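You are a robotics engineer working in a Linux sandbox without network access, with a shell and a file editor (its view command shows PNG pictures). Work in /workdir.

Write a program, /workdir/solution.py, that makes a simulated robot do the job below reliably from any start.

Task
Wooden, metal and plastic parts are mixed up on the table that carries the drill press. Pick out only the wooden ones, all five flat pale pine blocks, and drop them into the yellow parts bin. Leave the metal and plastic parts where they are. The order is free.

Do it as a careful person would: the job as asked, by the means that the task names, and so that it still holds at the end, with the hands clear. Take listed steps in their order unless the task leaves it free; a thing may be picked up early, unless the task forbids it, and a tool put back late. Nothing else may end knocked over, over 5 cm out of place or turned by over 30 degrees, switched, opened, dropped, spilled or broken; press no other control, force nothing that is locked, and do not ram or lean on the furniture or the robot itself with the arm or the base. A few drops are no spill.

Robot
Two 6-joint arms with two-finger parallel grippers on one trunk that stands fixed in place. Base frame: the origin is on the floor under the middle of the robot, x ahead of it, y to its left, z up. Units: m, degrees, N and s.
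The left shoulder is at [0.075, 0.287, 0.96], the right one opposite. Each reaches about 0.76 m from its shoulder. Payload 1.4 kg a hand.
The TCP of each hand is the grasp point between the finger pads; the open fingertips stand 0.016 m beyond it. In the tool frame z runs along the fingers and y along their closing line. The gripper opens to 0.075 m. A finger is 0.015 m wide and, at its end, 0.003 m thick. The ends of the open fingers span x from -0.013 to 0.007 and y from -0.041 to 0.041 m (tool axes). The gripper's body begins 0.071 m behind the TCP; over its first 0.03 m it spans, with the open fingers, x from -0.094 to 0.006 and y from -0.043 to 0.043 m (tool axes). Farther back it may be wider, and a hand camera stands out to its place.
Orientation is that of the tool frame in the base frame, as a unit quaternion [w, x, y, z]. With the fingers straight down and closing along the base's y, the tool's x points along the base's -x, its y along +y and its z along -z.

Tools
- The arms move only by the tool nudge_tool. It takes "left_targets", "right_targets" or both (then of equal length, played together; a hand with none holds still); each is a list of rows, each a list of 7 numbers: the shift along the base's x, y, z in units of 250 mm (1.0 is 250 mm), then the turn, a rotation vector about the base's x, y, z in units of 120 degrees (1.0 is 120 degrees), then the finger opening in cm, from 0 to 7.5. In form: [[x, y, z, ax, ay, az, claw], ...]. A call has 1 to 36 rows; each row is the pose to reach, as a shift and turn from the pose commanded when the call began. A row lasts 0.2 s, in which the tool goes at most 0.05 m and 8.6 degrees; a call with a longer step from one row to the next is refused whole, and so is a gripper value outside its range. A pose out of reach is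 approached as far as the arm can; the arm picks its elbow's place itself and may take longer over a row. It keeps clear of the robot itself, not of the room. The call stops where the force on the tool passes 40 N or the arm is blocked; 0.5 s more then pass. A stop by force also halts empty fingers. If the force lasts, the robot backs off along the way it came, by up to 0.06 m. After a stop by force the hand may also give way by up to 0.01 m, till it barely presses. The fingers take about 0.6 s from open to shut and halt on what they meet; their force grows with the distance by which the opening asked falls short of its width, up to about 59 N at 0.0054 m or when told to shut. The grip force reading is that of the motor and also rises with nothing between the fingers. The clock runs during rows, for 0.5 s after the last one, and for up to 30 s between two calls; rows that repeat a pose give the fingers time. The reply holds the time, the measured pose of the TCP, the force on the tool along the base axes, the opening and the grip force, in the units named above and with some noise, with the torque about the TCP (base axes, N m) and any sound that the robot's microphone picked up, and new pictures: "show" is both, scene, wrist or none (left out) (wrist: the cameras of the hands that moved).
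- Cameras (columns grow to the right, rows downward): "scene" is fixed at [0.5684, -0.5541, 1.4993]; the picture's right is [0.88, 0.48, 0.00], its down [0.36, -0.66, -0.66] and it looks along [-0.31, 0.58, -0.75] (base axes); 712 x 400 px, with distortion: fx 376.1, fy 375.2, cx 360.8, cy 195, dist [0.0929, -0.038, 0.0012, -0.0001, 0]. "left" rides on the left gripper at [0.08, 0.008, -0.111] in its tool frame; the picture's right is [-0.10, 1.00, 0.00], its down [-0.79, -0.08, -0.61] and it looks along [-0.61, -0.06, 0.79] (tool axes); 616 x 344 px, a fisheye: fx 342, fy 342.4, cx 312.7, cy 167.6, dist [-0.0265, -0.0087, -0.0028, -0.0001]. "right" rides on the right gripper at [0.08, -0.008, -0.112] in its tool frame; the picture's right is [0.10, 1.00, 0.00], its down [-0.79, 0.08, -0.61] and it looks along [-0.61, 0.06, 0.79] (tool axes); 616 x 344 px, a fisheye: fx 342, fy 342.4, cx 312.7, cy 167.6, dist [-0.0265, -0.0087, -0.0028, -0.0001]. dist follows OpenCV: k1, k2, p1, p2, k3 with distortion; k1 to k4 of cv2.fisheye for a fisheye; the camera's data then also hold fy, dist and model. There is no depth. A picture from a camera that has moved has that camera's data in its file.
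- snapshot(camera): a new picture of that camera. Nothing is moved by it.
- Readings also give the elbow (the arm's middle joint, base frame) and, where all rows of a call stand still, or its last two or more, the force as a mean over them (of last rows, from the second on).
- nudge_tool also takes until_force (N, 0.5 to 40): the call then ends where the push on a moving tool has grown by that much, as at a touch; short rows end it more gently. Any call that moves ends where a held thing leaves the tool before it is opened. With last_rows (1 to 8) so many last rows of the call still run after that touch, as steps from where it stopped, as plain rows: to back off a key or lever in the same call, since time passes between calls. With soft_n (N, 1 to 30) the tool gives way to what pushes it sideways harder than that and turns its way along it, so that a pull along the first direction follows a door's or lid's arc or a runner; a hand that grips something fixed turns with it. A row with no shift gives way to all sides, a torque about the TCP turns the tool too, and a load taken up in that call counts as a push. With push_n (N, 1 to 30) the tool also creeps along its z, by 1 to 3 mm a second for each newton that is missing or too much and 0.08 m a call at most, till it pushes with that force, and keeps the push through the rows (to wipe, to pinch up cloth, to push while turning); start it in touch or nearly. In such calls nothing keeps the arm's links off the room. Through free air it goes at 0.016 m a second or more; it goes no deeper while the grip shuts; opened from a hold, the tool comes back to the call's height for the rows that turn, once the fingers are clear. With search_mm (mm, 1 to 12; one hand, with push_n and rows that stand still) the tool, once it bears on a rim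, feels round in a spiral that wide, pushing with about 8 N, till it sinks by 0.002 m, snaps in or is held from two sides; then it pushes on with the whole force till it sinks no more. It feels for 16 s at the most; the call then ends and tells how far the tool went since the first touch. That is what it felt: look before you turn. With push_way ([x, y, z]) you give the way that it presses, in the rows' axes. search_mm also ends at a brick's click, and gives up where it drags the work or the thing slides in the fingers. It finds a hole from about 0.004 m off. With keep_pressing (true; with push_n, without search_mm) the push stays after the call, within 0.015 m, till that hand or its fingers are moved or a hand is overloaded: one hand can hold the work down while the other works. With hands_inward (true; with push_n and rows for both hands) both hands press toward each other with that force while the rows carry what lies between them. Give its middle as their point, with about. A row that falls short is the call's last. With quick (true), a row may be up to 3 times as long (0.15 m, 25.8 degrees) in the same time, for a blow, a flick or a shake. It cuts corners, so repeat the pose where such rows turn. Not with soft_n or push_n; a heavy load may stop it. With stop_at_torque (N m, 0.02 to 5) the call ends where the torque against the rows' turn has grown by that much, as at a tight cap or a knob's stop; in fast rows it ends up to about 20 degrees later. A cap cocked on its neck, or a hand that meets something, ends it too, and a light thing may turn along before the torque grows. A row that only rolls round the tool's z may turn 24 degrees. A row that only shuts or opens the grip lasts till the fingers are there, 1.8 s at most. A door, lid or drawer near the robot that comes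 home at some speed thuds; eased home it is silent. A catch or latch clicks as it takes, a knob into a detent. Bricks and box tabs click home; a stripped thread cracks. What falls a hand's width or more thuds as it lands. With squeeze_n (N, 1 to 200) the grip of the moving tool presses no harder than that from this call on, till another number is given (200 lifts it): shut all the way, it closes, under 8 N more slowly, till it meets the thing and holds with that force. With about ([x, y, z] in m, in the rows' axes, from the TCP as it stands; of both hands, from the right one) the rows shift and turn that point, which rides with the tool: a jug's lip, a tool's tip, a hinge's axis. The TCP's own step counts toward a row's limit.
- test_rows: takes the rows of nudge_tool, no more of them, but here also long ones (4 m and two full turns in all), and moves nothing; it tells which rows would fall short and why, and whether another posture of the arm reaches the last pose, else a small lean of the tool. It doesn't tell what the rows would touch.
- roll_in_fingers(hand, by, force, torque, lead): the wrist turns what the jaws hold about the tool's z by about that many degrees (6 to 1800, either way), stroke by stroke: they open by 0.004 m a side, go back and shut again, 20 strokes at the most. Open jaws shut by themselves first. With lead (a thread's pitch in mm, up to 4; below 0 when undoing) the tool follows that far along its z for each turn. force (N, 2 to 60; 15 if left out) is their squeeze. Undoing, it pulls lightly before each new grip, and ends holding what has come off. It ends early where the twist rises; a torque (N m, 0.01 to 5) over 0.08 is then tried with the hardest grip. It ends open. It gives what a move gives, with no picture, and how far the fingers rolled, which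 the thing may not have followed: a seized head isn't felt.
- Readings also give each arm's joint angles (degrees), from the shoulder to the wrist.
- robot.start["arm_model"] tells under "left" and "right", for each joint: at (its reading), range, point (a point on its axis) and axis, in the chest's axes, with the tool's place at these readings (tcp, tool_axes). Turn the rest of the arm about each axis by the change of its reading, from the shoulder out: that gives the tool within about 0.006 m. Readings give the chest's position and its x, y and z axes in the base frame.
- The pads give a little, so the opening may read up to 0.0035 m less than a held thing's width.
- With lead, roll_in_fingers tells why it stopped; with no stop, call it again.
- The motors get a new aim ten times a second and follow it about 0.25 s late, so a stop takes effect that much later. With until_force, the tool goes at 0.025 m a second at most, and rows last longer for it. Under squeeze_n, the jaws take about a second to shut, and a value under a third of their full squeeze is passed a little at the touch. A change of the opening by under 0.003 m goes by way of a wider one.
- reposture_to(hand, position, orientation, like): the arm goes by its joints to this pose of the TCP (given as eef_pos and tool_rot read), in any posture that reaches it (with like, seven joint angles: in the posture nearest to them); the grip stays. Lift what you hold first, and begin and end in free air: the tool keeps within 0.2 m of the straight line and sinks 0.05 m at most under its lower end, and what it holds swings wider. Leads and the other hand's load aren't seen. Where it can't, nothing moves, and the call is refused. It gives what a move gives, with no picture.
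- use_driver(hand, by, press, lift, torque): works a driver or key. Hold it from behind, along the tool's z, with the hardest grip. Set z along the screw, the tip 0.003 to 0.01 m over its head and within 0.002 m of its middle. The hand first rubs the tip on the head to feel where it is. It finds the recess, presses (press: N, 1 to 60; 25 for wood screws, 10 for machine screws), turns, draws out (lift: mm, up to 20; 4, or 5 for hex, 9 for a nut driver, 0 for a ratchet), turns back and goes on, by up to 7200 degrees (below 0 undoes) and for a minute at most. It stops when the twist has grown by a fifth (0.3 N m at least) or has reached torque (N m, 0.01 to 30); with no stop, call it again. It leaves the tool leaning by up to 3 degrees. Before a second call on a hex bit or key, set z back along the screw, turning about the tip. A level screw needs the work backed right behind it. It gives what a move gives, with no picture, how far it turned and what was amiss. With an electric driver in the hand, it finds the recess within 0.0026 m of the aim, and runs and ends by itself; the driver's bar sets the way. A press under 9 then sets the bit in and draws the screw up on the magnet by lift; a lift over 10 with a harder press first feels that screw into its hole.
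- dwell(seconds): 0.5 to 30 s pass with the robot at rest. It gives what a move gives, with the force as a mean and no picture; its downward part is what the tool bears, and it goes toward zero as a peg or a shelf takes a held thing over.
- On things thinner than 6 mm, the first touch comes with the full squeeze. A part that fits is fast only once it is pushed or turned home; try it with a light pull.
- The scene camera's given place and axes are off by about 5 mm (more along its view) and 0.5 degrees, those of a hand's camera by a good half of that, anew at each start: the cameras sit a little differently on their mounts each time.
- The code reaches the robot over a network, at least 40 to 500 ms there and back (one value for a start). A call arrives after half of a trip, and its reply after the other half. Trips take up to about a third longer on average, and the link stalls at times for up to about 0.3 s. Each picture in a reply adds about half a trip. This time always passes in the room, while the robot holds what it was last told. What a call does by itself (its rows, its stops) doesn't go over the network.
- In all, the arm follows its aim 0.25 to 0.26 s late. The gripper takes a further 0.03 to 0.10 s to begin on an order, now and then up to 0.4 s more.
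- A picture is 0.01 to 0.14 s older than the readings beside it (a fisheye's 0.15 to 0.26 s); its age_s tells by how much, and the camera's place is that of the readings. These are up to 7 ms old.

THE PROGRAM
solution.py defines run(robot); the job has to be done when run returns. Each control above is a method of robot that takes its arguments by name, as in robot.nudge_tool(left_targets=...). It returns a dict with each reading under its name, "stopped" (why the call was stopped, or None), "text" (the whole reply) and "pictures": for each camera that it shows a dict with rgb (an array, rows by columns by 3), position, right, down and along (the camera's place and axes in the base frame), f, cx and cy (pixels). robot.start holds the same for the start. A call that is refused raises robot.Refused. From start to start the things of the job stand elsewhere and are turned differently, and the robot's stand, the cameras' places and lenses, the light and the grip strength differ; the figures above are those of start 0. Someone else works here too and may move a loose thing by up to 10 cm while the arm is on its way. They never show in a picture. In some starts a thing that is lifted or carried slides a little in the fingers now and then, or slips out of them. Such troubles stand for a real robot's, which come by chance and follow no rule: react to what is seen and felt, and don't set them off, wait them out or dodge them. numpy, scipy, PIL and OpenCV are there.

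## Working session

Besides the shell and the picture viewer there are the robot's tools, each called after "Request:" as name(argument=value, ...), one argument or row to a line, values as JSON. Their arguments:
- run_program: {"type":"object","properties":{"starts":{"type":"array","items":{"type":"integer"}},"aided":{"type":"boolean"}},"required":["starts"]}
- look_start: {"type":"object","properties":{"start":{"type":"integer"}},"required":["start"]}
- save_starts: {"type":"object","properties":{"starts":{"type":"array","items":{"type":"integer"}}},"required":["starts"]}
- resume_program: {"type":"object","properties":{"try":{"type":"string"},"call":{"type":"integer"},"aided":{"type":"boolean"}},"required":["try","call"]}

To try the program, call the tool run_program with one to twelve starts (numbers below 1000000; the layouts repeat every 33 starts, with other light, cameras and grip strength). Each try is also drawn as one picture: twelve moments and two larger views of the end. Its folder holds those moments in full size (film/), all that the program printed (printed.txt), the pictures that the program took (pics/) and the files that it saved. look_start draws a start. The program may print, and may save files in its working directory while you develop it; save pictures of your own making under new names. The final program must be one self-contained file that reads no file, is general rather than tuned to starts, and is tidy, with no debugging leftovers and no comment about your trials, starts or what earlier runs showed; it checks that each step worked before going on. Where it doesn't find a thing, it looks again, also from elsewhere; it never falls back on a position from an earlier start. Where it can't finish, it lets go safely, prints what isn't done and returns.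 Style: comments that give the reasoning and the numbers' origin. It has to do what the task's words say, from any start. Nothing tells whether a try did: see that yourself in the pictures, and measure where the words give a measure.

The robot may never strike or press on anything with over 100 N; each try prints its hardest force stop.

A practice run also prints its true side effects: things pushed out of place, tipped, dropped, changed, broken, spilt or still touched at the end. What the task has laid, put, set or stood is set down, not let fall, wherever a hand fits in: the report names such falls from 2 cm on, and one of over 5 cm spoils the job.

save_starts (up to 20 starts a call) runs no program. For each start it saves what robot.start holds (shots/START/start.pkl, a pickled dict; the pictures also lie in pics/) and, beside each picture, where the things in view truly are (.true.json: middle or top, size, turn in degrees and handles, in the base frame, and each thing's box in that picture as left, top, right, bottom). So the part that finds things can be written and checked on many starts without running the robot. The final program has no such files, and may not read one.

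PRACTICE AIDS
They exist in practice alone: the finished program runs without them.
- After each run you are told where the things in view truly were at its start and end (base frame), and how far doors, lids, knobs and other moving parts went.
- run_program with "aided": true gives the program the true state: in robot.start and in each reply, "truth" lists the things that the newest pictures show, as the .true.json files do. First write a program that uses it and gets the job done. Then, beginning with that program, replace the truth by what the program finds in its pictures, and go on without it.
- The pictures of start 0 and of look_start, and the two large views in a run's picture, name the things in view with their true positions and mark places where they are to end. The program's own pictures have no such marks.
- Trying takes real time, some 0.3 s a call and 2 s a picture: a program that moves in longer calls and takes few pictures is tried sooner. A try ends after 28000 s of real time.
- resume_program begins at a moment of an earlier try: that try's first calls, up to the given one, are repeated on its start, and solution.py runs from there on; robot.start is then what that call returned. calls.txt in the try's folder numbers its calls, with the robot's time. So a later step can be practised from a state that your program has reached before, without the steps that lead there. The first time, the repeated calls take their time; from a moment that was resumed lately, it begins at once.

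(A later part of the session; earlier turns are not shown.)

Request:
run_program(
  starts=[206,207,208,209,210,211,212,213,214,215,216,217],
)

```text
start 206: the program ran to its end; ended at 310 s after 240 calls; force stops 0; side effects: none; picture: runs/025_start206/film.png
truly, at the start (base frame, m): pine blank middle [0.297, -0.227, 0.709], turned 11.0 degrees; parts bin middle [0.346, 0.191, 0.745], turned -80.0 degrees; pine blank middle [0.35, 0.02, 0.709], turned 93.0 degrees; pine blank middle [0.381, -0.108, 0.709], turned -82.0 degrees; pine blank middle [0.462, -0.222, 0.709], turned 19.0 degrees; pine blank middle [0.458, 0.034, 0.709], turned -120.0 degrees; sprocket middle [0.28, -0.13, 0.707], turned 90.0 degrees; battery connector middle [0.28, -0.03, 0.708], turned 90.0 degrees; wheel hub middle [0.57, -0.21, 0.709], turned 90.0 degrees; drill bit middle [0.65, -0.04, 1.209], turned to 0.0 degrees (shut 0.0, open 360.0)
truly, at the end (base frame, m): pine blank middle [0.399, 0.201, 0.751], turned -168.0 degrees; parts bin middle [0.346, 0.191, 0.745], turned -80.0 degrees; pine blank middle [0.305, 0.183, 0.713], turned -170.0 degrees; pine blank middle [0.4, 0.201, 0.732], turned 9.0 degrees; pine blank middle [0.302, 0.185, 0.732], turned 10.0 degrees; drill press plug middle [0.34, 0.555, 0.772], turned 0.0 degrees; drill press cord middle [0.479, 0.405, 0.706]; sprocket middle [0.28, -0.13, 0.707], turned 90.0 degrees; belt sander plug middle [0.58, 0.555, 0.772], turned 0.0 degrees
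truly, parts that move: drill bit turns from 0 (shut) to 360 (open) degrees: 0 at the start, 0 to 0 on the way, 0 at the end
Done: all five blocks are in the bin.
cpu 25 looks 40

start 207: the program ran to its end; ended at 401 s after 277 calls; force stops 0; side effects: none; picture: runs/025_start207/film.png
truly, at the start (base frame, m): pine blank middle [0.4, -0.274, 0.709], turned 90.0 degrees; parts bin middle [0.41, 0.083, 0.745], turned -88.0 degrees; pine blank middle [0.4, -0.074, 0.709], turned 93.0 degrees; pine blank middle [0.4, -0.174, 0.709], turned 85.0 degrees; pine blank middle [0.523, -0.233, 0.709], turned -71.0 degrees; pine blank middle [0.483, -0.088, 0.709], turned 97.0 degrees; battery connector middle [0.33, -0.124, 0.708], turned 90.0 degrees; sprocket middle [0.33, -0.224, 0.707], turned 90.0 degrees
truly, at the end (base frame, m): pine blank middle [0.365, 0.079, 0.732], turned -177.0 degrees; parts bin middle [0.41, 0.083, 0.745], turned -88.0 degrees; pine blank middle [0.464, 0.084, 0.713], turned -180.0 degrees; pine blank middle [0.463, 0.083, 0.732], turned -177.0 degrees; pine blank middle [0.467, 0.084, 0.751], turned 2.0 degrees; pine blank middle [0.371, 0.081, 0.713], turned -2.0 degrees; drill press plug middle [0.39, 0.505, 0.772], turned 0.0 degrees; sprocket middle [0.33, -0.224, 0.707], turned 90.0 degrees; drill press cord middle [0.529, 0.355, 0.706]; battery connector middle [0.33, -0.124, 0.708], turned 90.0 degrees; belt sander plug middle [0.63, 0.505, 0.772], turned 0.0 degrees
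truly, parts that move: drill bit turns from 0 (shut) to 360 (open) degrees: 0 at the start, 0 to 0 on the way, 0 at the end
Done: all five blocks are in the bin.
cpu 32 looks 44

start 208: the program ran to its end; ended at 461 s after 340 calls; force stops 0; side effects: none; picture: runs/025_start208/film.png
truly, at the start (base frame, m): pine blank middle [0.4, -0.276, 0.709], turned 90.0 degrees; parts bin middle [0.421, 0.09, 0.745], turned -87.0 degrees; pine blank middle [0.389, -0.032, 0.709], turned -2.0 degrees; pine blank middle [0.426, -0.155, 0.709], turned 59.0 degrees; pine blank middle [0.504, -0.291, 0.709], turned 77.0 degrees; pine blank middle [0.535, -0.089, 0.709], turned 69.0 degrees; battery connector middle [0.33, -0.126, 0.708], turned 90.0 degrees; sprocket middle [0.33, -0.226, 0.707], turned 90.0 degrees
truly, at the end (base frame, m): pine blank middle [0.467, 0.096, 0.732], turned -175.0 degrees; parts bin middle [0.42, 0.09, 0.745], turned -87.0 degrees; pine blank middle [0.384, 0.09, 0.713], turned 1.0 degrees; pine blank middle [0.372, 0.089, 0.732], turned -177.0 degrees; pine blank middle [0.472, 0.092, 0.751], turned 3.0 degrees; drill press plug middle [0.39, 0.505, 0.772], turned 0.0 degrees; sprocket middle [0.33, -0.226, 0.707], turned 90.0 degrees; drill press cord middle [0.529, 0.355, 0.706]; battery connector middle [0.33, -0.126, 0.708], turned 90.0 degrees; belt sander plug middle [0.63, 0.505, 0.772], turned 0.0 degrees
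truly, parts that move: drill bit turns from 0 (shut) to 360 (open) degrees: 0 at the start, 0 to 0 on the way, 0 at the end
Done: all five blocks are in the bin.
cpu 38 looks 51

start 209: the program ran to its end; ended at 340 s after 250 calls; force stops 0; side effects: none; picture: runs/025_start209/film.png
truly, at the start (base frame, m): pine blank middle [0.417, -0.248, 0.709], turned 166.0 degrees; parts bin middle [0.428, 0.155, 0.745], turned 97.0 degrees; pine blank middle [0.427, 0.0, 0.709], turned 93.0 degrees; pine blank middle [0.427, -0.1, 0.709], turned 85.0 degrees; pine blank middle [0.533, -0.207, 0.709], turned -130.0 degrees; pine blank middle [0.527, -0.013, 0.709], turned 163.0 degrees; sprocket middle [0.357, -0.15, 0.707], turned 90.0 degrees; battery connector middle [0.357, -0.05, 0.708], turned 90.0 degrees; wheel hub middle [0.647, -0.23, 0.709], turned 90.0 degrees
truly, at the end (base frame, m): pine blank middle [0.468, 0.159, 0.732], turned -173.0 degrees; parts bin middle [0.428, 0.155, 0.745], turned 97.0 degrees; pine blank middle [0.468, 0.158, 0.713], turned -172.0 degrees; pine blank middle [0.377, 0.151, 0.732], turned -174.0 degrees; pine blank middle [0.371, 0.149, 0.751], turned -173.0 degrees; drill press plug middle [0.39, 0.555, 0.772], turned 0.0 degrees; drill press cord middle [0.529, 0.405, 0.706]; sprocket middle [0.357, -0.15, 0.707], turned 90.0 degrees; belt sander plug middle [0.63, 0.555, 0.772], turned 0.0 degrees
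Done: all five blocks are in the bin.
cpu 29 looks 42

start 210: the program ran to its end; ended at 493 s after 337 calls; force stops 0; side effects: none; picture: runs/025_start210/film.png
truly, at the start (base frame, m): pine blank middle [0.433, -0.235, 0.709], turned 168.0 degrees; parts bin middle [0.451, 0.16, 0.745], turned 79.0 degrees; pine blank middle [0.375, 0.004, 0.709], turned -167.0 degrees; pine blank middle [0.4, -0.128, 0.709], turned 85.0 degrees; pine blank middle [0.549, -0.162, 0.709], turned 124.0 degrees; pine blank middle [0.51, -0.039, 0.709], turned 123.0 degrees; sprocket middle [0.33, -0.178, 0.707], turned 90.0 degrees; battery connector middle [0.33, -0.078, 0.708], turned 90.0 degrees; wheel hub middle [0.62, -0.258, 0.709], turned 90.0 degrees
truly, at the end (base frame, m): pine blank middle [0.498, 0.153, 0.732], turned 169.0 degrees; parts bin middle [0.451, 0.16, 0.745], turned 79.0 degrees; pine blank middle [0.402, 0.172, 0.732], turned 169.0 degrees; pine blank middle [0.394, 0.168, 0.751], turned 175.0 degrees; pine blank middle [0.489, 0.153, 0.713], turned 170.0 degrees; drill press plug middle [0.39, 0.555, 0.772], turned 0.0 degrees; sprocket middle [0.33, -0.178, 0.707], turned 90.0 degrees; drill press cord middle [0.529, 0.405, 0.706]; battery connector middle [0.33, -0.078, 0.708], turned 90.0 degrees; belt sander plug middle [0.63, 0.555, 0.772], turned 0.0 degrees
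truly, parts that move: drill bit turns from 0 (shut) to 360 (open) degrees: 0 at the start, 0 to 0 on the way, 0 at the end
Setback: the fingertips have missed a block.
Done: all five blocks are in the bin.
cpu 44 looks 56

start 211: the program ran to its end; ended at 339 s after 266 calls; force stops 0; side effects: none; picture: runs/025_start211/film.png
truly, at the start (base frame, m): pine blank middle [0.4, -0.224, 0.709], turned 90.0 degrees; parts bin middle [0.439, 0.175, 0.745], turned 70.0 degrees; pine blank middle [0.418, -0.011, 0.709], turned 98.0 degrees; pine blank middle [0.4, -0.124, 0.709], turned 85.0 degrees; pine blank middle [0.497, -0.181, 0.709], turned 178.0 degrees; pine blank middle [0.526, -0.028, 0.709], turned -118.0 degrees; battery connector middle [0.33, -0.074, 0.708], turned 90.0 degrees; sprocket middle [0.33, -0.174, 0.707], turned 90.0 degrees
truly, at the end (base frame, m): pine blank middle [0.39, 0.193, 0.751], turned 159.0 degrees; parts bin middle [0.439, 0.175, 0.745], turned 70.0 degrees; pine blank middle [0.396, 0.198, 0.713], turned 160.0 degrees; pine blank middle [0.479, 0.163, 0.713], turned 160.0 degrees; pine blank middle [0.486, 0.161, 0.732], turned 159.0 degrees; pine blank middle [0.392, 0.194, 0.732], turned 160.0 degrees; drill press plug middle [0.39, 0.555, 0.772], turned 0.0 degrees; sprocket middle [0.33, -0.174, 0.707], turned 90.0 degrees; drill press cord middle [0.529, 0.405, 0.706]; battery connector middle [0.33, -0.074, 0.708], turned 90.0 degrees; belt sander plug middle [0.63, 0.555, 0.772], turned 0.0 degrees
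Done: all five blocks are in the bin.
cpu 30 looks 41

start 212: the program ran to its end; ended at 402 s after 293 calls; force stops 0; side effects: none; picture: runs/025_start212/film.png
truly, at the start (base frame, m): pine blank middle [0.472, -0.227, 0.709], turned -36.0 degrees; parts bin middle [0.44, 0.182, 0.745], turned 90.0 degrees; pine blank middle [0.384, 0.059, 0.709], turned -168.0 degrees; pine blank middle [0.4, -0.078, 0.709], turned 85.0 degrees; pine blank middle [0.51, -0.128, 0.709], turned 180.0 degrees; pine blank middle [0.501, -0.032, 0.709], turned -142.0 degrees; sprocket middle [0.33, -0.128, 0.707], turned 90.0 degrees; battery connector middle [0.33, -0.028, 0.708], turned 90.0 degrees; wheel hub middle [0.62, -0.208, 0.709], turned 90.0 degrees
truly, at the end (base frame, m): pine blank middle [0.387, 0.185, 0.751], turned 0.0 degrees; parts bin middle [0.44, 0.182, 0.745], turned 90.0 degrees; pine blank middle [0.392, 0.184, 0.732], turned -179.0 degrees; pine blank middle [0.486, 0.181, 0.726], turned -179.0 degrees; pine blank middle [0.493, 0.181, 0.743], turned 180.0 degrees; pine blank middle [0.415, 0.19, 0.713], turned 3.0 degrees; drill press plug middle [0.39, 0.555, 0.772], turned 0.0 degrees; drill press cord middle [0.529, 0.405, 0.706]; sprocket middle [0.33, -0.128, 0.707], turned 90.0 degrees; belt sander plug middle [0.63, 0.555, 0.772], turned 0.0 degrees
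truly, parts that move: drill bit turns from 0 (shut) to 360 (open) degrees: 0 at the start, 0 to 0 on the way, 0 at the end
Setback: stopped in row 2 (left hand): the held thing left the tool; the commanded pose is now the measured one.
Done: all five blocks are in the bin.
cpu 37 looks 50

start 213: the program ran to its end; ended at 607 s after 327 calls; force stops 0; side effects: none; picture: runs/025_start213/film.png
truly, at the start (base frame, m): pine blank middle [0.4, -0.247, 0.709], turned 8.0 degrees; parts bin middle [0.49, 0.175, 0.745], turned 90.0 degrees; pine blank middle [0.408, 0.044, 0.709], turned -178.0 degrees; pine blank middle [0.45, -0.085, 0.709], turned 85.0 degrees; pine blank middle [0.575, -0.119, 0.709], turned 69.0 degrees; pine blank middle [0.558, 0.022, 0.709], turned -162.0 degrees; battery connector middle [0.38, -0.035, 0.708], turned 90.0 degrees; sprocket middle [0.38, -0.135, 0.707], turned 90.0 degrees
truly, at the end (base frame, m): pine blank middle [0.536, 0.172, 0.732], turned 0.0 degrees; parts bin middle [0.49, 0.175, 0.745], turned 90.0 degrees; pine blank middle [0.532, 0.175, 0.713], turned -180.0 degrees; pine blank middle [0.443, 0.175, 0.732], turned 180.0 degrees; pine blank middle [0.438, 0.176, 0.751], turned -180.0 degrees; pine blank middle [0.431, 0.174, 0.713], turned -180.0 degrees; drill press plug middle [0.44, 0.555, 0.772], turned 0.0 degrees; sprocket middle [0.38, -0.135, 0.707], turned 90.0 degrees; drill press cord middle [0.579, 0.405, 0.706]
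truly, parts that move: vacuum cleaner power button slides from 0 (shut) to 2 (open) mm: -0 at the start, -0 to -0 on the way, -0 at the end; drill bit turns from 0 (shut) to 360 (open) degrees: 0 at the start, 0 to 0 on the way, 0 at the end
Setback: a block is no longer where it was.
Done: all five blocks are in the bin.
cpu 44 looks 54

start 214: the program ran to its end; ended at 455 s after 317 calls; force stops 0; side effects: none; picture: runs/025_start214/film.png
truly, at the start (base frame, m): pine blank middle [0.459, -0.187, 0.709], turned 102.0 degrees; parts bin middle [0.49, 0.184, 0.745], turned 90.0 degrees; pine blank middle [0.391, 0.051, 0.709], turned -14.0 degrees; pine blank middle [0.45, -0.076, 0.709], turned 85.0 degrees; pine blank middle [0.556, -0.096, 0.709], turned 103.0 degrees; pine blank middle [0.563, 0.051, 0.709], turned 174.0 degrees; sprocket middle [0.38, -0.126, 0.707], turned 90.0 degrees; battery connector middle [0.38, -0.026, 0.708], turned 90.0 degrees
truly, at the end (base frame, m): pine blank middle [0.537, 0.183, 0.732], turned -179.0 degrees; parts bin middle [0.49, 0.184, 0.745], turned 90.0 degrees; pine blank middle [0.529, 0.183, 0.713], turned 0.0 degrees; pine blank middle [0.439, 0.182, 0.713], turned 180.0 degrees; pine blank middle [0.429, 0.185, 0.751], turned -180.0 degrees; pine blank middle [0.442, 0.186, 0.732], turned -179.0 degrees; drill press plug middle [0.44, 0.555, 0.772], turned 0.0 degrees; sprocket middle [0.38, -0.126, 0.707], turned 90.0 degrees; drill press cord middle [0.579, 0.405, 0.706]
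truly, parts that move: vacuum cleaner power button slides from 0 (shut) to 2 (open) mm: -0 at the start, -0 to -0 on the way, -0 at the end; drill bit turns from 0 (shut) to 360 (open) degrees: 0 at the start, 0 to 0 on the way, 0 at the end
Setback: a block is no longer where it was.
Done: all five blocks are in the bin.
cpu 46 looks 52

start 215: the program ran to its end; ended at 479 s after 286 calls; force stops 0; side effects: none; picture: runs/025_start215/film.png
truly, at the start (base frame, m): pine blank middle [0.4, -0.222, 0.709], turned 90.0 degrees; parts bin middle [0.398, 0.161, 0.745], turned 80.0 degrees; pine blank middle [0.344, 0.01, 0.709], turned -20.0 degrees; pine blank middle [0.4, -0.122, 0.709], turned 85.0 degrees; pine blank middle [0.49, -0.229, 0.709], turned -103.0 degrees; pine blank middle [0.509, -0.013, 0.709], turned -176.0 degrees; battery connector middle [0.33, -0.072, 0.708], turned 90.0 degrees; sprocket middle [0.33, -0.172, 0.707], turned 90.0 degrees
truly, at the end (base frame, m): pine blank middle [0.441, 0.156, 0.732], turned 170.0 degrees; parts bin middle [0.398, 0.161, 0.745], turned 80.0 degrees; pine blank middle [0.346, 0.173, 0.713], turned -10.0 degrees; pine blank middle [0.348, 0.171, 0.732], turned 171.0 degrees; pine blank middle [0.344, 0.172, 0.751], turned -9.0 degrees; pine blank middle [0.435, 0.157, 0.713], turned 170.0 degrees; drill press plug middle [0.39, 0.555, 0.772], turned 0.0 degrees; sprocket middle [0.33, -0.172, 0.707], turned 90.0 degrees; drill press cord middle [0.529, 0.405, 0.706]; battery connector middle [0.33, -0.072, 0.708], turned 90.0 degrees; belt sander plug middle [0.63, 0.555, 0.772], turned 0.0 degrees
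Setback: the hand does not come to rest over the bin.
Done: all five blocks are in the bin.
cpu 34 looks 51

start 216: the program ran to its end; ended at 492 s after 285 calls; force stops 0; side effects: none; picture: runs/025_start216/film.png
truly, at the start (base frame, m): pine blank middle [0.38, -0.29, 0.709], turned 9.0 degrees; parts bin middle [0.443, 0.112, 0.745], turned 84.0 degrees; pine blank middle [0.4, -0.037, 0.709], turned 93.0 degrees; pine blank middle [0.415, -0.17, 0.709], turned -86.0 degrees; pine blank middle [0.545, -0.265, 0.709], turned 88.0 degrees; pine blank middle [0.511, -0.036, 0.709], turned -36.0 degrees; battery connector middle [0.33, -0.087, 0.708], turned 90.0 degrees; sprocket middle [0.33, -0.187, 0.707], turned 90.0 degrees
truly, at the end (base frame, m): pine blank middle [0.491, 0.105, 0.732], turned -5.0 degrees; parts bin middle [0.443, 0.112, 0.745], turned 84.0 degrees; pine blank middle [0.399, 0.118, 0.751], turned 172.0 degrees; drill press plug middle [0.39, 0.505, 0.772], turned 0.0 degrees; sprocket middle [0.33, -0.187, 0.707], turned 90.0 degrees; drill press cord middle [0.529, 0.355, 0.706]; battery connector middle [0.33, -0.087, 0.708], turned 90.0 degrees; belt sander plug middle [0.63, 0.505, 0.772], turned 0.0 degrees
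truly, parts that move: drill bit turns from 0 (shut) to 360 (open) degrees: 0 at the start, 0 to 0 on the way, 0 at the end
Done: all five blocks are in the bin.
cpu 33 looks 43

start 217: the program ran to its end; ended at 463 s after 335 calls; force stops 0; side effects: none; picture: runs/025_start217/film.png
truly, at the start (base frame, m): pine blank middle [0.388, -0.25, 0.709], turned -8.0 degrees; parts bin middle [0.408, 0.167, 0.745], turned -81.0 degrees; pine blank middle [0.346, 0.024, 0.709], turned 3.0 degrees; pine blank middle [0.458, -0.134, 0.709], turned -91.0 degrees; pine blank middle [0.538, -0.17, 0.709], turned -88.0 degrees; pine blank middle [0.519, 0.022, 0.709], turned -163.0 degrees; sprocket middle [0.33, -0.172, 0.707], turned 90.0 degrees; battery connector middle [0.33, -0.072, 0.708], turned 90.0 degrees; wheel hub middle [0.62, -0.252, 0.709], turned 90.0 degrees
truly, at the end (base frame, m): pine blank middle [0.369, 0.159, 0.732], turned 9.0 degrees; parts bin middle [0.407, 0.167, 0.745], turned -81.0 degrees; pine blank middle [0.37, 0.157, 0.713], turned 8.0 degrees; pine blank middle [0.461, 0.177, 0.732], turned 11.0 degrees; pine blank middle [0.463, 0.173, 0.751], turned 9.0 degrees; pine blank middle [0.461, 0.176, 0.713], turned -168.0 degrees; drill press plug middle [0.39, 0.555, 0.772], turned 0.0 degrees; sprocket middle [0.33, -0.172, 0.707], turned 90.0 degrees; drill press cord middle [0.529, 0.405, 0.706]; battery connector middle [0.33, -0.072, 0.708], turned 90.0 degrees; belt sander plug middle [0.63, 0.555, 0.772], turned 0.0 degrees
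truly, parts that move: drill bit turns from 0 (shut) to 360 (open) degrees: 0 at the start, 0 to 0 on the way, 0 at the end
Setback: a block is no longer where it was.
Setback: stopped in row 10 (left hand): the held thing left the tool; the commanded pose is now the measured one.
Setback: stopped in row 5 (left hand): the held thing left the tool; the commanded pose is now the measured one.
Done: all five blocks are in the bin.
cpu 47 looks 55
```

View /workdir/runs/025_start216/film.png

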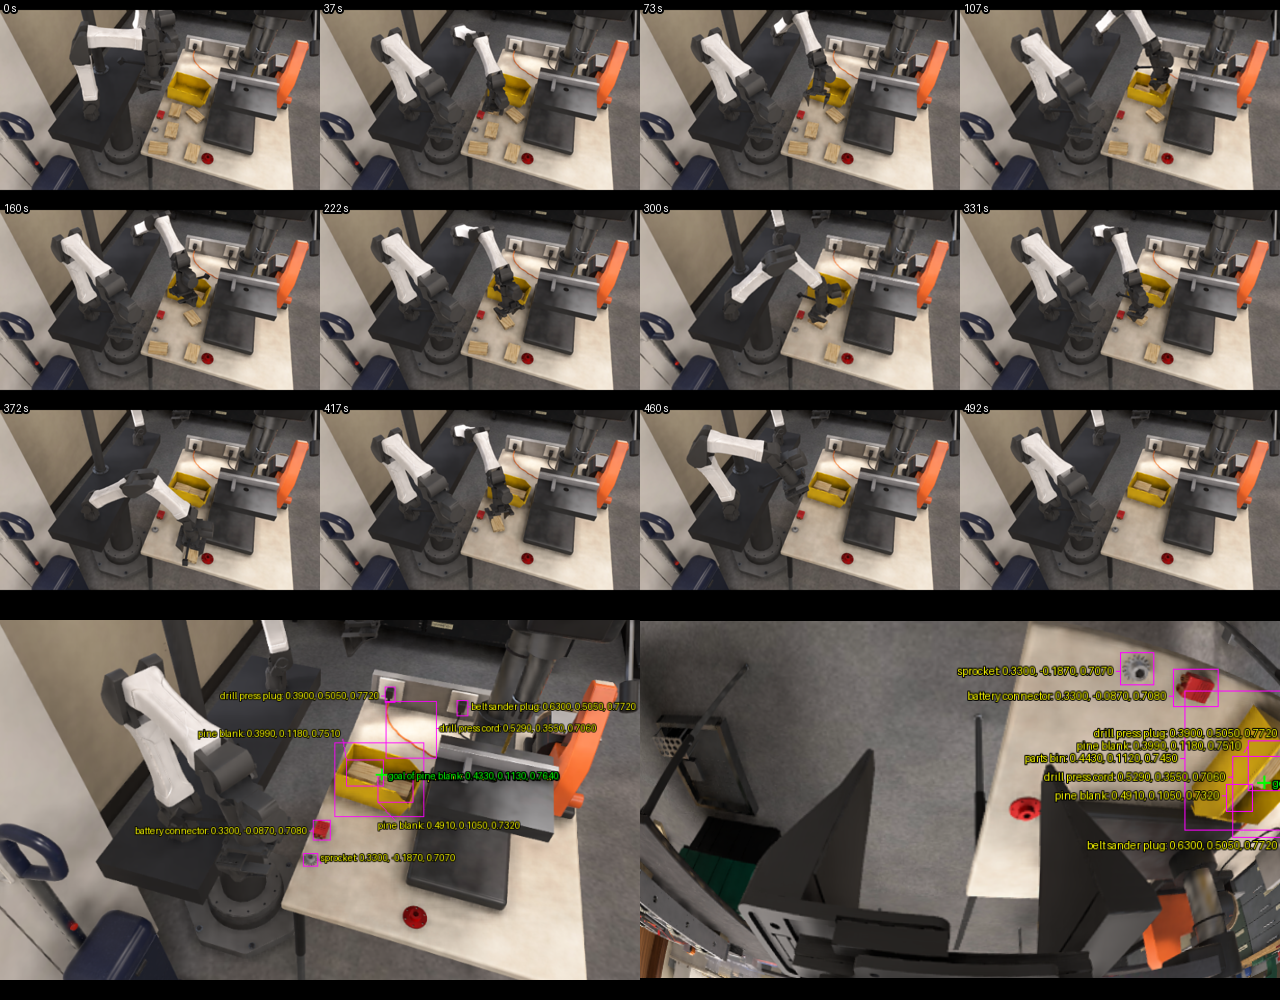

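```bash
cd /workdir && grep -n -B25 -A25 "does not come to rest" runs/025_start215/trace.txt | cut -c1-220 | head -120; cat src/f_job.py
```

```text
183-   315.3 l n21 at [419, -32, 818, -79, 0, -24] lag [1, 5, 3] F [-4.7, 2.3, -0.2] w 0.075  
184- look 31 corr [-0.4  1.3 -0.2 -0.1 -0.   0.1] seen [(430, -102, 100)] kept [] marks [(405, 165, -11), (707, 75, 89)] parts [[335, -177], [612, -263], [328, -157], [329, -75]]
185-   319.4 l n 8 at [430, -93, 755, -81, 0, -24] lag [1, 2, 5] F [-2.8, 4.3, 1.6] w 0.075  
186-   320.6 l n 1 at [429, -97, 750, -80, 0, -24] lag [1, 1, 4] F [-6.6, 7.8, 0.4] w 0.075  
187- look 32 corr [-0.9  0.7 -0.5 -0.  -0.  -0. ] seen [(431, -103, 100)] kept [] marks [(405, 165, -11), (707, 75, 89)] parts [[335, -177], [612, -263], [328, -157], [329, -81]]
188-   323.5 l n 2 at [430, -98, 746, -80, 0, -24] lag [2, -1, 7] F [-3.0, 2.3, 2.3] w 0.075  
189-   324.8 l n 2 at [429, -95, 732, -80, 0, -23] lag [1, 0, 5] F [-2.3, 2.4, 2.9] w 0.075  
190-   326.1 l n 2 at [429, -97, 730, -80, 0, -24] lag [1, -2, 8] F [-1.8, 0.6, 1.1] w 0.075  
191-   327.4 l n 2 at [427, -95, 718, -81, 0, -23] lag [-1, 0, 6] F [-4.3, 4.8, 1.9] w 0.075  
192-   328.8 l n 2 at [429, -95, 713, -80, 0, -23] lag [-2, 2, 4] F [4.4, -4.7, 1.8] w 0.075  
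193-   330.9 l n 2 at [429, -95, 712, -80, 0, -23] lag [-1, 1, 4] F [-2.8, 3.0, 1.7] w 0.059  
194-   332.6 l n 4 at [423, -92, 736, -80, -1, -23] lag [-6, 5, -14] F [1.4, -1.0, -2.7] w 0.059  
195- look 33 corr [0. 0. 0. 0. 0. 0.] seen [] kept [] marks [(405, 165, -11), (707, 75, 89)] parts [[335, -177], [612, -263], [328, -157], [328, -77]] held [-4.4  0.1 10.8] -23
196-   335.6 l n 2 at [419, -86, 759, -80, -2, -22] lag [-4, 5, -13] F [2.6, -2.0, -1.7] w 0.059  
197-STORE ['left']
198-   341.6 l n22 at [367, 174, 857, -11, 0, 12] lag [-1, 2, 1] F [-5.0, 1.3, -1.2] w 0.059  
199- look 34 corr [ 2.   1.7 -1.  -0.  -0.5 -0.2] seen [] kept [] marks [(404, 164, -10), (707, 75, 89)] parts [[612, -263], [333, -70], [332, -158]] held [-5.6  0.1  4.8] -14
200-   345.8 l n 8 at [363, 172, 825, -10, 0, -11] lag [-1, 1, -2] F [2.3, -0.3, -0.8] w 0.059  
201- look 35 corr [-0.2 -1.   1.2 -0.1  0.   0. ] seen [] kept [] marks [(405, 166, -11), (707, 75, 89)] parts [[612, -263], [332, -158], [333, -71]] held [-4.1  0.2  9.6] -23
202-   350.2 l n 8 at [365, 173, 856, -10, 0, 11] lag [-1, 0, 2] F [-4.9, 1.5, 0.0] w 0.059  
203- look 36 corr [ 0.5  1.2 -1.4  0.1 -0.  -0. ] seen [] kept [] marks [(404, 164, -10), (707, 75, 89)] parts [[612, -263], [333, -71], [331, -157]] held [-5.8  0.2  3.6] -12
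204-   354.4 l n 8 at [362, 173, 823, -10, 0, -11] lag [-1, 1, -4] F [3.4, -0.8, -1.5] w 0.059  
205- look 37 corr [-0.2 -1.2  1.2 -0.1  0.   0. ] seen [] kept [] marks [(404, 166, -11), (707, 75, 89)] parts [[612, -263], [331, -157], [335, -71]] held [-4.3  0.3  9.1] -22
206-   359.1 l n10 at [365, 173, 853, -10, 0, 11] lag [-1, 0, 0] F [-4.0, 1.0, -1.0] w 0.059  
207- look 38 corr [ 0.7  1.1 -1.2  0.1 -0.1 -0. ] seen [] kept [] marks [(403, 164, -10), (707, 75, 89)] parts [[612, -263], [333, -70], [331, -157]] held [-5.8  0.3  3.4] -11
208:SETBACK ('the hand does not come to rest over the bin',)
209-STORE ['left']
210-   363.3 l n 8 at [362, 171, 825, -10, 0, -11] lag [-1, 0, -3] F [3.7, -1.0, -1.1] w 0.059  
211- look 39 corr [-0.2 -1.1  1.1 -0.1 -0.   0. ] seen [] kept [] marks [(404, 166, -11), (707, 75, 89)] parts [[612, -263], [331, -157], [335, -71]] held [-4.1  0.4  9.2] -22
212-   366.2 l n 1 at [361, 172, 828, -10, -1, -15] lag [-2, -1, -4] F [6.6, -3.9, -1.6] w 0.059  
213-   367.3 l n 1 at [362, 174, 830, -10, -1, -19] lag [-2, -1, -3] F [3.6, -2.1, -1.0] w 0.059  
214-   368.4 l n 1 at [361, 174, 830, -10, 0, -23] lag [-3, 0, -3] F [5.3, -1.2, -1.5] w 0.059  
215-   369.7 l n 2 at [361, 174, 821, -11, -1, -24] lag [0, 0, 2] F [0.8, 0.4, 1.9] w 0.059  
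216-   371.0 l n 2 at [355, 177, 803, -11, 0, -24] lag [0, 1, 2] F [1.1, 1.0, 2.1] w 0.059  
217-   372.3 l n 2 at [352, 175, 789, -11, 0, -24] lag [1, 1, 2] F [0.8, 0.1, 1.5] w 0.059  
218-   373.7 l n 2 at [347, 175, 774, -11, 0, -24] lag [0, 0, 1] F [0.3, 0.9, 1.6] w 0.059  
219-   375.1 l n 2 at [343, 177, 762, -10, 0, -24] lag [-1, 0, 2] F [0.4, -0.2, 2.2] w 0.059  
220-   376.6 l n 2 at [343, 177, 762, -10, 0, -24] lag [-1, 0, 2] F [-0.9, 0.6, 0.1] w 0.069  
221-   378.6 l n 5 at [357, 174, 824, -10, 0, -23] lag [-5, 0, -4] F [-1.0, -0.2, -2.7] w 0.069  
222-   380.1 l n 2 at [357, 174, 824, -10, 0, -23] lag [-5, 0, -3] F [0.3, 0.6, -2.1] w 0.075  
223- look 40 corr [-0.3 -0.1  0.  -0.1  0.  -0. ] seen [] kept [] marks [(404, 166, -11), (707, 75, 89)] parts [[612, -263], [331, -157], [337, -70]]
224-SURVEY []
225-   386.0 l n16 at [267, 413, 975, 0, 0, -12] lag [-3, 2, 0] F [-2.5, -1.6, -3.3] w 0.075  
226-   389.4 r n12 at [327, -201, 975, 25, 0, -27] lag [-4, -1, 0] F [0.1, -0.7, -1.2] w 0.075  
227- look 41 corr [ 0.4  1.1 -1.  -0.  -0.1  0. ] seen [] kept [] marks [(404, 166, -11), (707, 75, 89)] parts [[331, -157], [337, -70], [613, -251]]
228-   394.9 r n12 at [270, -408, 973, 0, 0, -12] lag [0, 2, -2] F [-1.6, 1.0, -2.1] w 0.075  
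229-   398.3 l n12 at [325, 200, 973, -25, 0, -27] lag [-5, 0, -2] F [-2.0, 1.3, -1.5] w 0.075  
230- look 42 corr [ 1.5 -0.   0.2  0.1 -0.1  0.1] seen [] kept [] marks [(403, 166, -11), (707, 75, 89)] parts [[613, -251], [335, -70], [330, -160]]
231-   403.4 l n12 at [268, 405, 975, 0, 0, -12] lag [-2, -5, -1] F [-2.8, -1.9, -2.3] w 0.075  
232-   407.1 r n14 at [260, -122, 957, 0, 0, -1] lag [0, -2, 1] F [-3.1, -2.7, -2.1] w 0.075  
233- look 43 corr [ 0.   1.4 -0.3  0.1  0.3  0.1] seen [] kept [] marks [(403, 165, -11), (707, 75, 89)] parts [[613, -251], [325, -166], [326, -73], [252, 135]]


# -------------------------------------------------------------------- the job

MOST_STEPS = 70  # a block takes two to five steps; the rest is for setbacks


class Job:
    """Takes one step after another, each chosen from what has been seen last."""

    def __init__(self, robot):
        self.robot, self.place = robot, Workplace()
        self.arms = left, right = Arm(robot, "left"), Arm(robot, "right")
        self.plan = {left: Planner(left, right, self.place),
                     right: Planner(right, left, self.place)}
        self.scene = camera_pose(robot.start["pictures"]["scene"])
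        self.scene_tint = table_tint(robot.start["pictures"]["scene"]["rgb"])
        self.filler = None       # the arm nearer the bin
        self.in_bin = 0          # how many blocks are in the bin
        self.heights = [0, 0]    # how high they lie at its two places
        self.attempt = None      # the arm, tool pose and block of the step under way
        self.doubt = None        # an arm, and the place where it has lost track of a block
        self.disturbed = False   # whether a block may have come to rest other than flat
        self.surveyed = False    # whether the table was searched since a block was last handled

    @property
    def unaccounted(self):
        in_hand = sum(arm.held is not None for arm in self.arms)
        return BLOCK_COUNT - self.in_bin - in_hand - len(self.place.blocks)

    # Getting about

    def travel(self, arm, goal):
        """Go to the goal, with the other arm out of the way."""
        self.rest(self.plan[arm].other_arm)
        arm.move(*self.plan[arm].path(goal))

    def rest(self, arm):
        goal = station(arm, REST, self.place.table)
        if not near(goal, arm.pose, 0.04, 20):
            arm.move(*self.plan[arm].path(goal))

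    def back_off(self, arm):
        """Bring a hand that a setback has left among things up into free air."""
        if arm.held is None and arm.opening == 0:
            arm.set_fingers(arm.width + LET_GO)
        if self.place.bin.depth(arm.pose[:3, 3] - [0, 0, FINGERTIP]) > 0:
            arm.move(self.plan[arm].over_rim(arm.pose))
        elif lowest_point(arm.pose, arm.hand) < self.place.table + 0.025:
            arm.move(raised(arm.pose, HOVER))
        if arm.held is None and arm.opening < FULL_OPENING:
            arm.set_fingers(FULL_OPENING)

    # Looking

    def get_bearings(self):
        """Find the table and the bin with all three cameras, from other places too if need be."""
        place, pictures = self.place, self.robot.start["pictures"]
        level = min(arm.pose[2, 3] for arm in self.arms)
        for numbers in None, LOOKOUTS[0], LOOKOUTS[-1], REST:
            if numbers is not None:
                for arm in self.arms:
                    arm.move(station(arm, numbers, level - numbers[2]))
                pictures = self.robot.snapshot(camera="scene")["pictures"]
            views = [arm.view(pictures.get(arm.side)) for arm in self.arms]
            views.append(View(pictures["scene"], self.scene_tint, self.scene, SCENE_CAMERA))
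            place.find_table(views)
            if place.bin is not None:
                place.update(views)
                place.bin_is_sure, self.scene = True, views[-1].pose
                for arm, view in zip(self.arms, views):
                    arm.learn(view, place.things)
                distances = [length(place.bin.local(arm.linkage.root)) for arm in self.arms]
                self.filler = self.arms[np.argmin(distances)]
                return

    def scene_view(self):
        picture = self.robot.snapshot(camera="scene")["pictures"]["scene"]
        return View(picture, self.scene_tint, self.scene, spreads())

    def look(self, arm):
        """Bring the workplace up to date with the arm's camera. Gives the view.

        A hand takes its bearings from the bin but seldom sees all of it, so the
        scene camera first makes sure of that.
        """
        scene, view = self.scene_view(), arm.view(cover=self.place.bin)
        self.place.watch_bin(scene)
        searching = self.unaccounted > 0 or not self.place.blocks
        self.place.update([view], tumbled=self.disturbed and searching)
        arm.learn(view, self.place.things)
        return view

    def look_at(self, arm, block):
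        """The block as the arm's camera shows it now."""
        self.look(arm)
        if not self.place.bin_is_sure:
            raise Setback("the bin is no longer where it was")
        for seen in self.place.seen:
            if length(block.local(seen.pose[:3, 3])) < BLOCK_SIZE[1] / 2:
                return seen
        raise Setback("a block is no longer where it was")

    def look_at_bin(self, arm):
        """Make sure that the bin is under the hand, by the scene camera if the block hides it."""
        place, view = self.place, self.look(arm)
        overlap = bin_overlap([view], place.bin.pose)
        if np.isnan(overlap):
            # From afar, a bin that is 30 mm off its place still overlaps it by up to 0.95.
            place.bin_is_sure = bin_overlap([self.scene_view()], place.bin.pose) > 0.96
        else:
            place.bin_is_sure = overlap > BIN_MATCH
        if not place.bin_is_sure:
            raise Setback("the bin is not seen under the hand")

    def survey(self):
        """Look from one place after another till all is accounted for and there is a way to go on.

        When the table seems cleared, the first four looks, which cover it, are
        taken anyway, and after any setback all of them.
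        """
        self.surveyed = True
        for done, (numbers, arm) in enumerate(itertools.product(LOOKOUTS, self.arms[::-1]), 1):
            self.travel(arm, station(arm, numbers, self.place.table))
            self.look(arm)
            if self.place.press is None or self.unaccounted > 0:
                continue
            if self.place.blocks:
                if self.best_handling()[0] < np.inf:
                    return
            elif done >= 4 and not self.disturbed:
                return

    def find_bin(self, arm):
        """Look for the bin from one place after another."""
        for numbers in [None] + LOOKOUTS:
            if numbers is not None:
                self.travel(arm, station(arm, numbers, self.place.table))
            self.look(arm)
            if self.place.bin_is_sure:
                break
        return self.place.bin_is_sure

    def find_again(self):
        """Look for a block where it was last known to be, then in the bin, then all over."""
        (arm, pose), self.doubt = self.doubt, None
        self.travel(arm, self.plan[arm].overlook(pose))
        self.look(arm)
        if self.unaccounted > 0:
            self.travel(self.filler, self.plan[self.filler].overlook(self.place.bin.pose))
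            view = self.look(self.filler)
            if self.unaccounted > 0 and self.place.has_fallen_into_bin(view, pose):
                self.in_bin += 1
                stack = int(self.place.binned[-1][0, 3] > 0)
                self.heights[stack] += 1.5 * BLOCK_SIZE[2]  # it may lie askew
        if self.unaccounted > 0:
            self.survey()

    # Handling

    def pick(self, arm, block):
        """Look at the block from afar and from right above, grip it and lift it."""
        plan = self.plan[arm]
        grip = plan.grip(block.pose, block)[1]
        self.attempt = arm, grip, block
        self.travel(arm, plan.lookout(grip))
        for _ in range(5):
            before, block = block.pose, self.look_at(arm, block)
            grip = block.pose @ np.linalg.inv(before) @ grip
            # The grip follows the block, and is chosen anew only if it no longer suits.
            margin = min(arm.room_left(grip, self.place.boxes(block), arm.hand),
                         arm.reach_left(over(grip)))
            if margin < 0.001 or not near(before, block.pose, 0.008, 4):
                cost, grip = plan.grip(block.pose, block)
                if cost == np.inf:
                    raise Setback("there is no room to grip a block")
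            if near(over(grip), arm.pose, 0.008, 4):
                break
            self.travel(arm, over(grip))
            arm.settle(over(grip))
        else:
            raise Setback("the hand does not come to rest over a block")
        self.attempt = arm, grip, block
        arm.lower(over(grip, 0.02), 0.01)
        if arm.lower(grip, 0.008) > 0.007:  # the pads would cover under half of its side
            raise Setback("a finger stands on something")
        arm.set_fingers(0)
        if not arm.holds_block():
            raise Setback("the fingers have missed a block")
        self.place.blocks.remove(block)
        arm.held, self.attempt = squared_up(np.linalg.inv(grip) @ block.pose), None
        arm.move(over(grip), step=0.015)
        self.look(arm)

    def slide(self, arm, block):
        """Set the shut fingertips on the block and draw it to where it can be gripped."""
        plan = self.plan[arm]
        pose = plan.slide(block, self.grip_cost)[1]
        self.attempt = arm, pose, block
        self.travel(arm, plan.lookout(pose))
        block = self.look_at(arm, block)
        cost, pose, way = plan.slide(block, self.grip_cost)
        if cost == np.inf:
            raise Setback("there is no room to slide a block")
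        self.attempt = arm, pose, block
        arm.set_fingers(0)
        self.travel(arm, raised(pose, 0.025))
        arm.settle(raised(pose, 0.025))
        arm.lower(raised(pose, 0.004), 0.01)
        arm.press(pose)
        arm.drag(way + SLIDE_LOSS * unit(way))
        arm.move(raised(arm.pose, HOVER))
        before, block.pose = block.pose, shift(*way) @ block.pose
        self.travel(arm, plan.lookout(shift(*way) @ pose))
        arm.set_fingers(FULL_OPENING)
        # It may have turned or toppled, so it is found afresh.
        self.place.blocks.remove(block)
        self.disturbed |= not self.place.lies_flat(before)
        if apart(self.look_at(arm, block).pose, before) < length(way) / 3:
            raise Setback("a block has not followed the fingers")

    def hand_over(self, arm):
        """Lay the held block down within the other arm's reach."""
        cost, pose = self.plan[arm].hand_over(self.plan[self.filler])
        if cost == np.inf:
            raise Setback("there is no free place on the table")
        self.attempt = arm, pose, None
        self.travel(arm, over(pose))
        arm.settle(over(pose))
        block = self.place.laid_flat(pose @ arm.held)
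        if arm.lower(pose, 0.01) > 0.012:  # the flattest part is 14 mm high
            self.place.parts.append((block.pose, BLOCK_SIZE))  # till a look shows that place
            arm.move(over(pose))
            self.look(arm)
            raise Setback("something lies where a block was to go")
        arm.let_go(over(pose))
        self.place.blocks.append(block)
        self.attempt = arm, pose, block
        self.look_at(arm, block)

    def give_up(self, arm):
        """Set the held block down: on a free place if there is one, else on what is under it."""
        cost, pose = self.plan[arm].hand_over(self.plan[arm])
        if cost < np.inf:
            self.attempt = arm, pose, None
            self.travel(arm, over(pose))
        start = arm.pose
        arm.lower(raised(start, self.place.table - lowest_point(start, arm.hand)), 0.01)
        self.place.blocks.append(self.place.laid_flat(arm.pose @ arm.held))
        arm.let_go(start)

    def store(self, arm):
        """Look at the bin from right above, lower the held block into it and let go."""
        plan = self.plan[arm]
        for looks in range(5):
            cost, release, stack = plan.release(self.heights)
            if cost == np.inf:
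                raise Setback("there is no way into the bin")
            self.attempt, above = (arm, release, None), plan.over_rim(release)
            if looks and near(above, arm.pose, 0.025, 15):
                break
            self.travel(arm, above)
            self.look_at_bin(arm)
        else:
            raise Setback("the hand does not come to rest over the bin")
        arm.settle(above)
        stopped_short = arm.lower(release, 0.015) > 0.008
        bottom = lowest_point(arm.pose, arm.hand) - self.place.table
        if stopped_short:
            self.heights[stack] = bottom - BIN_FLOOR
        if bottom > BIN_SIZE[2] - 0.005:
            raise Setback("a block does not go into the bin")
        # One that is held across its thickness stays standing on its edge.
        pose, height = arm.pose @ arm.held, BLOCK_SIZE[1] + BLOCK_SIZE[2] - arm.width
        self.doubt = arm, pose
        arm.let_go(above)
        if not self.place.lies_in_bin(self.look(arm), pose):
            # The camera of a hand that leans far looks past what is right under it.
            self.travel(arm, plan.overlook(pose))
            if not self.place.lies_in_bin(self.look(arm), pose):
                raise Setback("a block is not seen where it was let go")
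        self.in_bin += 1
        self.heights[stack] += height
        self.doubt = None

    # Choosing

    def grip_cost(self, pose, block, arms=None):
        """What it costs to grip a block at this pose; 1 more if it has to be handed over."""
        return min(self.plan[arm].grip(pose, block)[0] + (arm is not self.filler)
                   for arm in arms or self.arms)

    def best_handling(self):
        """Cost, step, arm and block. Those near the bin go first, which makes room for the rest."""
        best = np.inf, None, None, None
        blocks = self.place.free_blocks()
        for step, block, arm in itertools.product((self.pick, self.slide), blocks, self.arms):
            cost = 8 * apart(block.pose, self.place.bin.pose)
            if step == self.pick:
                cost += self.grip_cost(block.pose, block, [arm])
            elif cost + 1 < best[0]:
                cost += 1 + self.plan[arm].slide(block, self.grip_cost)[0]
            else:
                continue
            best = min(best, (cost, step, arm, block), key=first)
        return best

    def take_step(self):
        """Do what is due next. Gives False when nothing is left that can be done."""
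        self.attempt = None
        for arm in self.arms:
            self.back_off(arm)
        holder = next((arm for arm in self.arms if arm.held is not None), None)
        if not self.place.bin_is_sure:
            return self.find_bin(holder or self.filler)
        if holder is self.filler:
            self.store(holder)
        elif holder is not None:
            self.hand_over(holder)
        elif self.doubt is not None:
            self.find_again()
        elif self.place.press is not None and (best := self.best_handling())[0] < np.inf:
            _, step, arm, block = best
            self.surveyed = False
            step(arm, block)
        elif not self.surveyed:
            self.survey()
        else:
            return False
        return True

    def take_stock(self):
        """After a setback: note what has failed, and forget what is no longer sure."""
        self.disturbed = True
        for arm in self.arms:
            if arm.held is not None and not arm.holds_block():
                self.doubt, self.attempt, arm.held = (arm, arm.pose @ arm.held), None, None
        if self.attempt is not None:
            arm, pose, block = self.attempt
            self.plan[arm].failures.append(pose)
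            if block is not None:
                self.place.blocks = [other for other in self.place.blocks
                                     if not collides(other.pose, [block])]
                self.doubt = (arm, block.pose) if self.unaccounted > 0 else None

    def withdraw(self):
        """Lay down what is still held and take the hands away."""
        self.attempt = None
        for arm in sorted(self.arms, key=lambda arm: arm.pose[2, 3]):
            self.back_off(arm)
            if arm.held is not None:
                self.give_up(arm)
            self.rest(arm)

    def persist(self, step, most):
        """Take a step, and again after a setback or where it tells that there is more to do."""
        for _ in range(most):
            try:
                if not step():
                    return
            except Setback as reason:
                print(f"Setback: {reason}.")
                self.take_stock()

    def report(self):
        if self.filler is None:
            return "Not done: the bin was not found, so no block was moved."
        if self.place.press is None:
            return "Not done: the drill press was not found, so it was not safe to reach out."
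        if self.in_bin >= BLOCK_COUNT and not self.place.blocks:
            return "Done: all five blocks are in the bin."
        return (f"Not done: {self.in_bin} of the blocks are in the bin, {len(self.place.blocks)} "
                f"still on the table, and {max(0, self.unaccounted)} could not be found.")


def run(robot):
    job = Job(robot)
    job.persist(job.get_bearings, 2)
    if job.filler is not None:
        job.persist(job.take_step, MOST_STEPS)
        job.persist(job.withdraw, 5)
    print(job.report())
```

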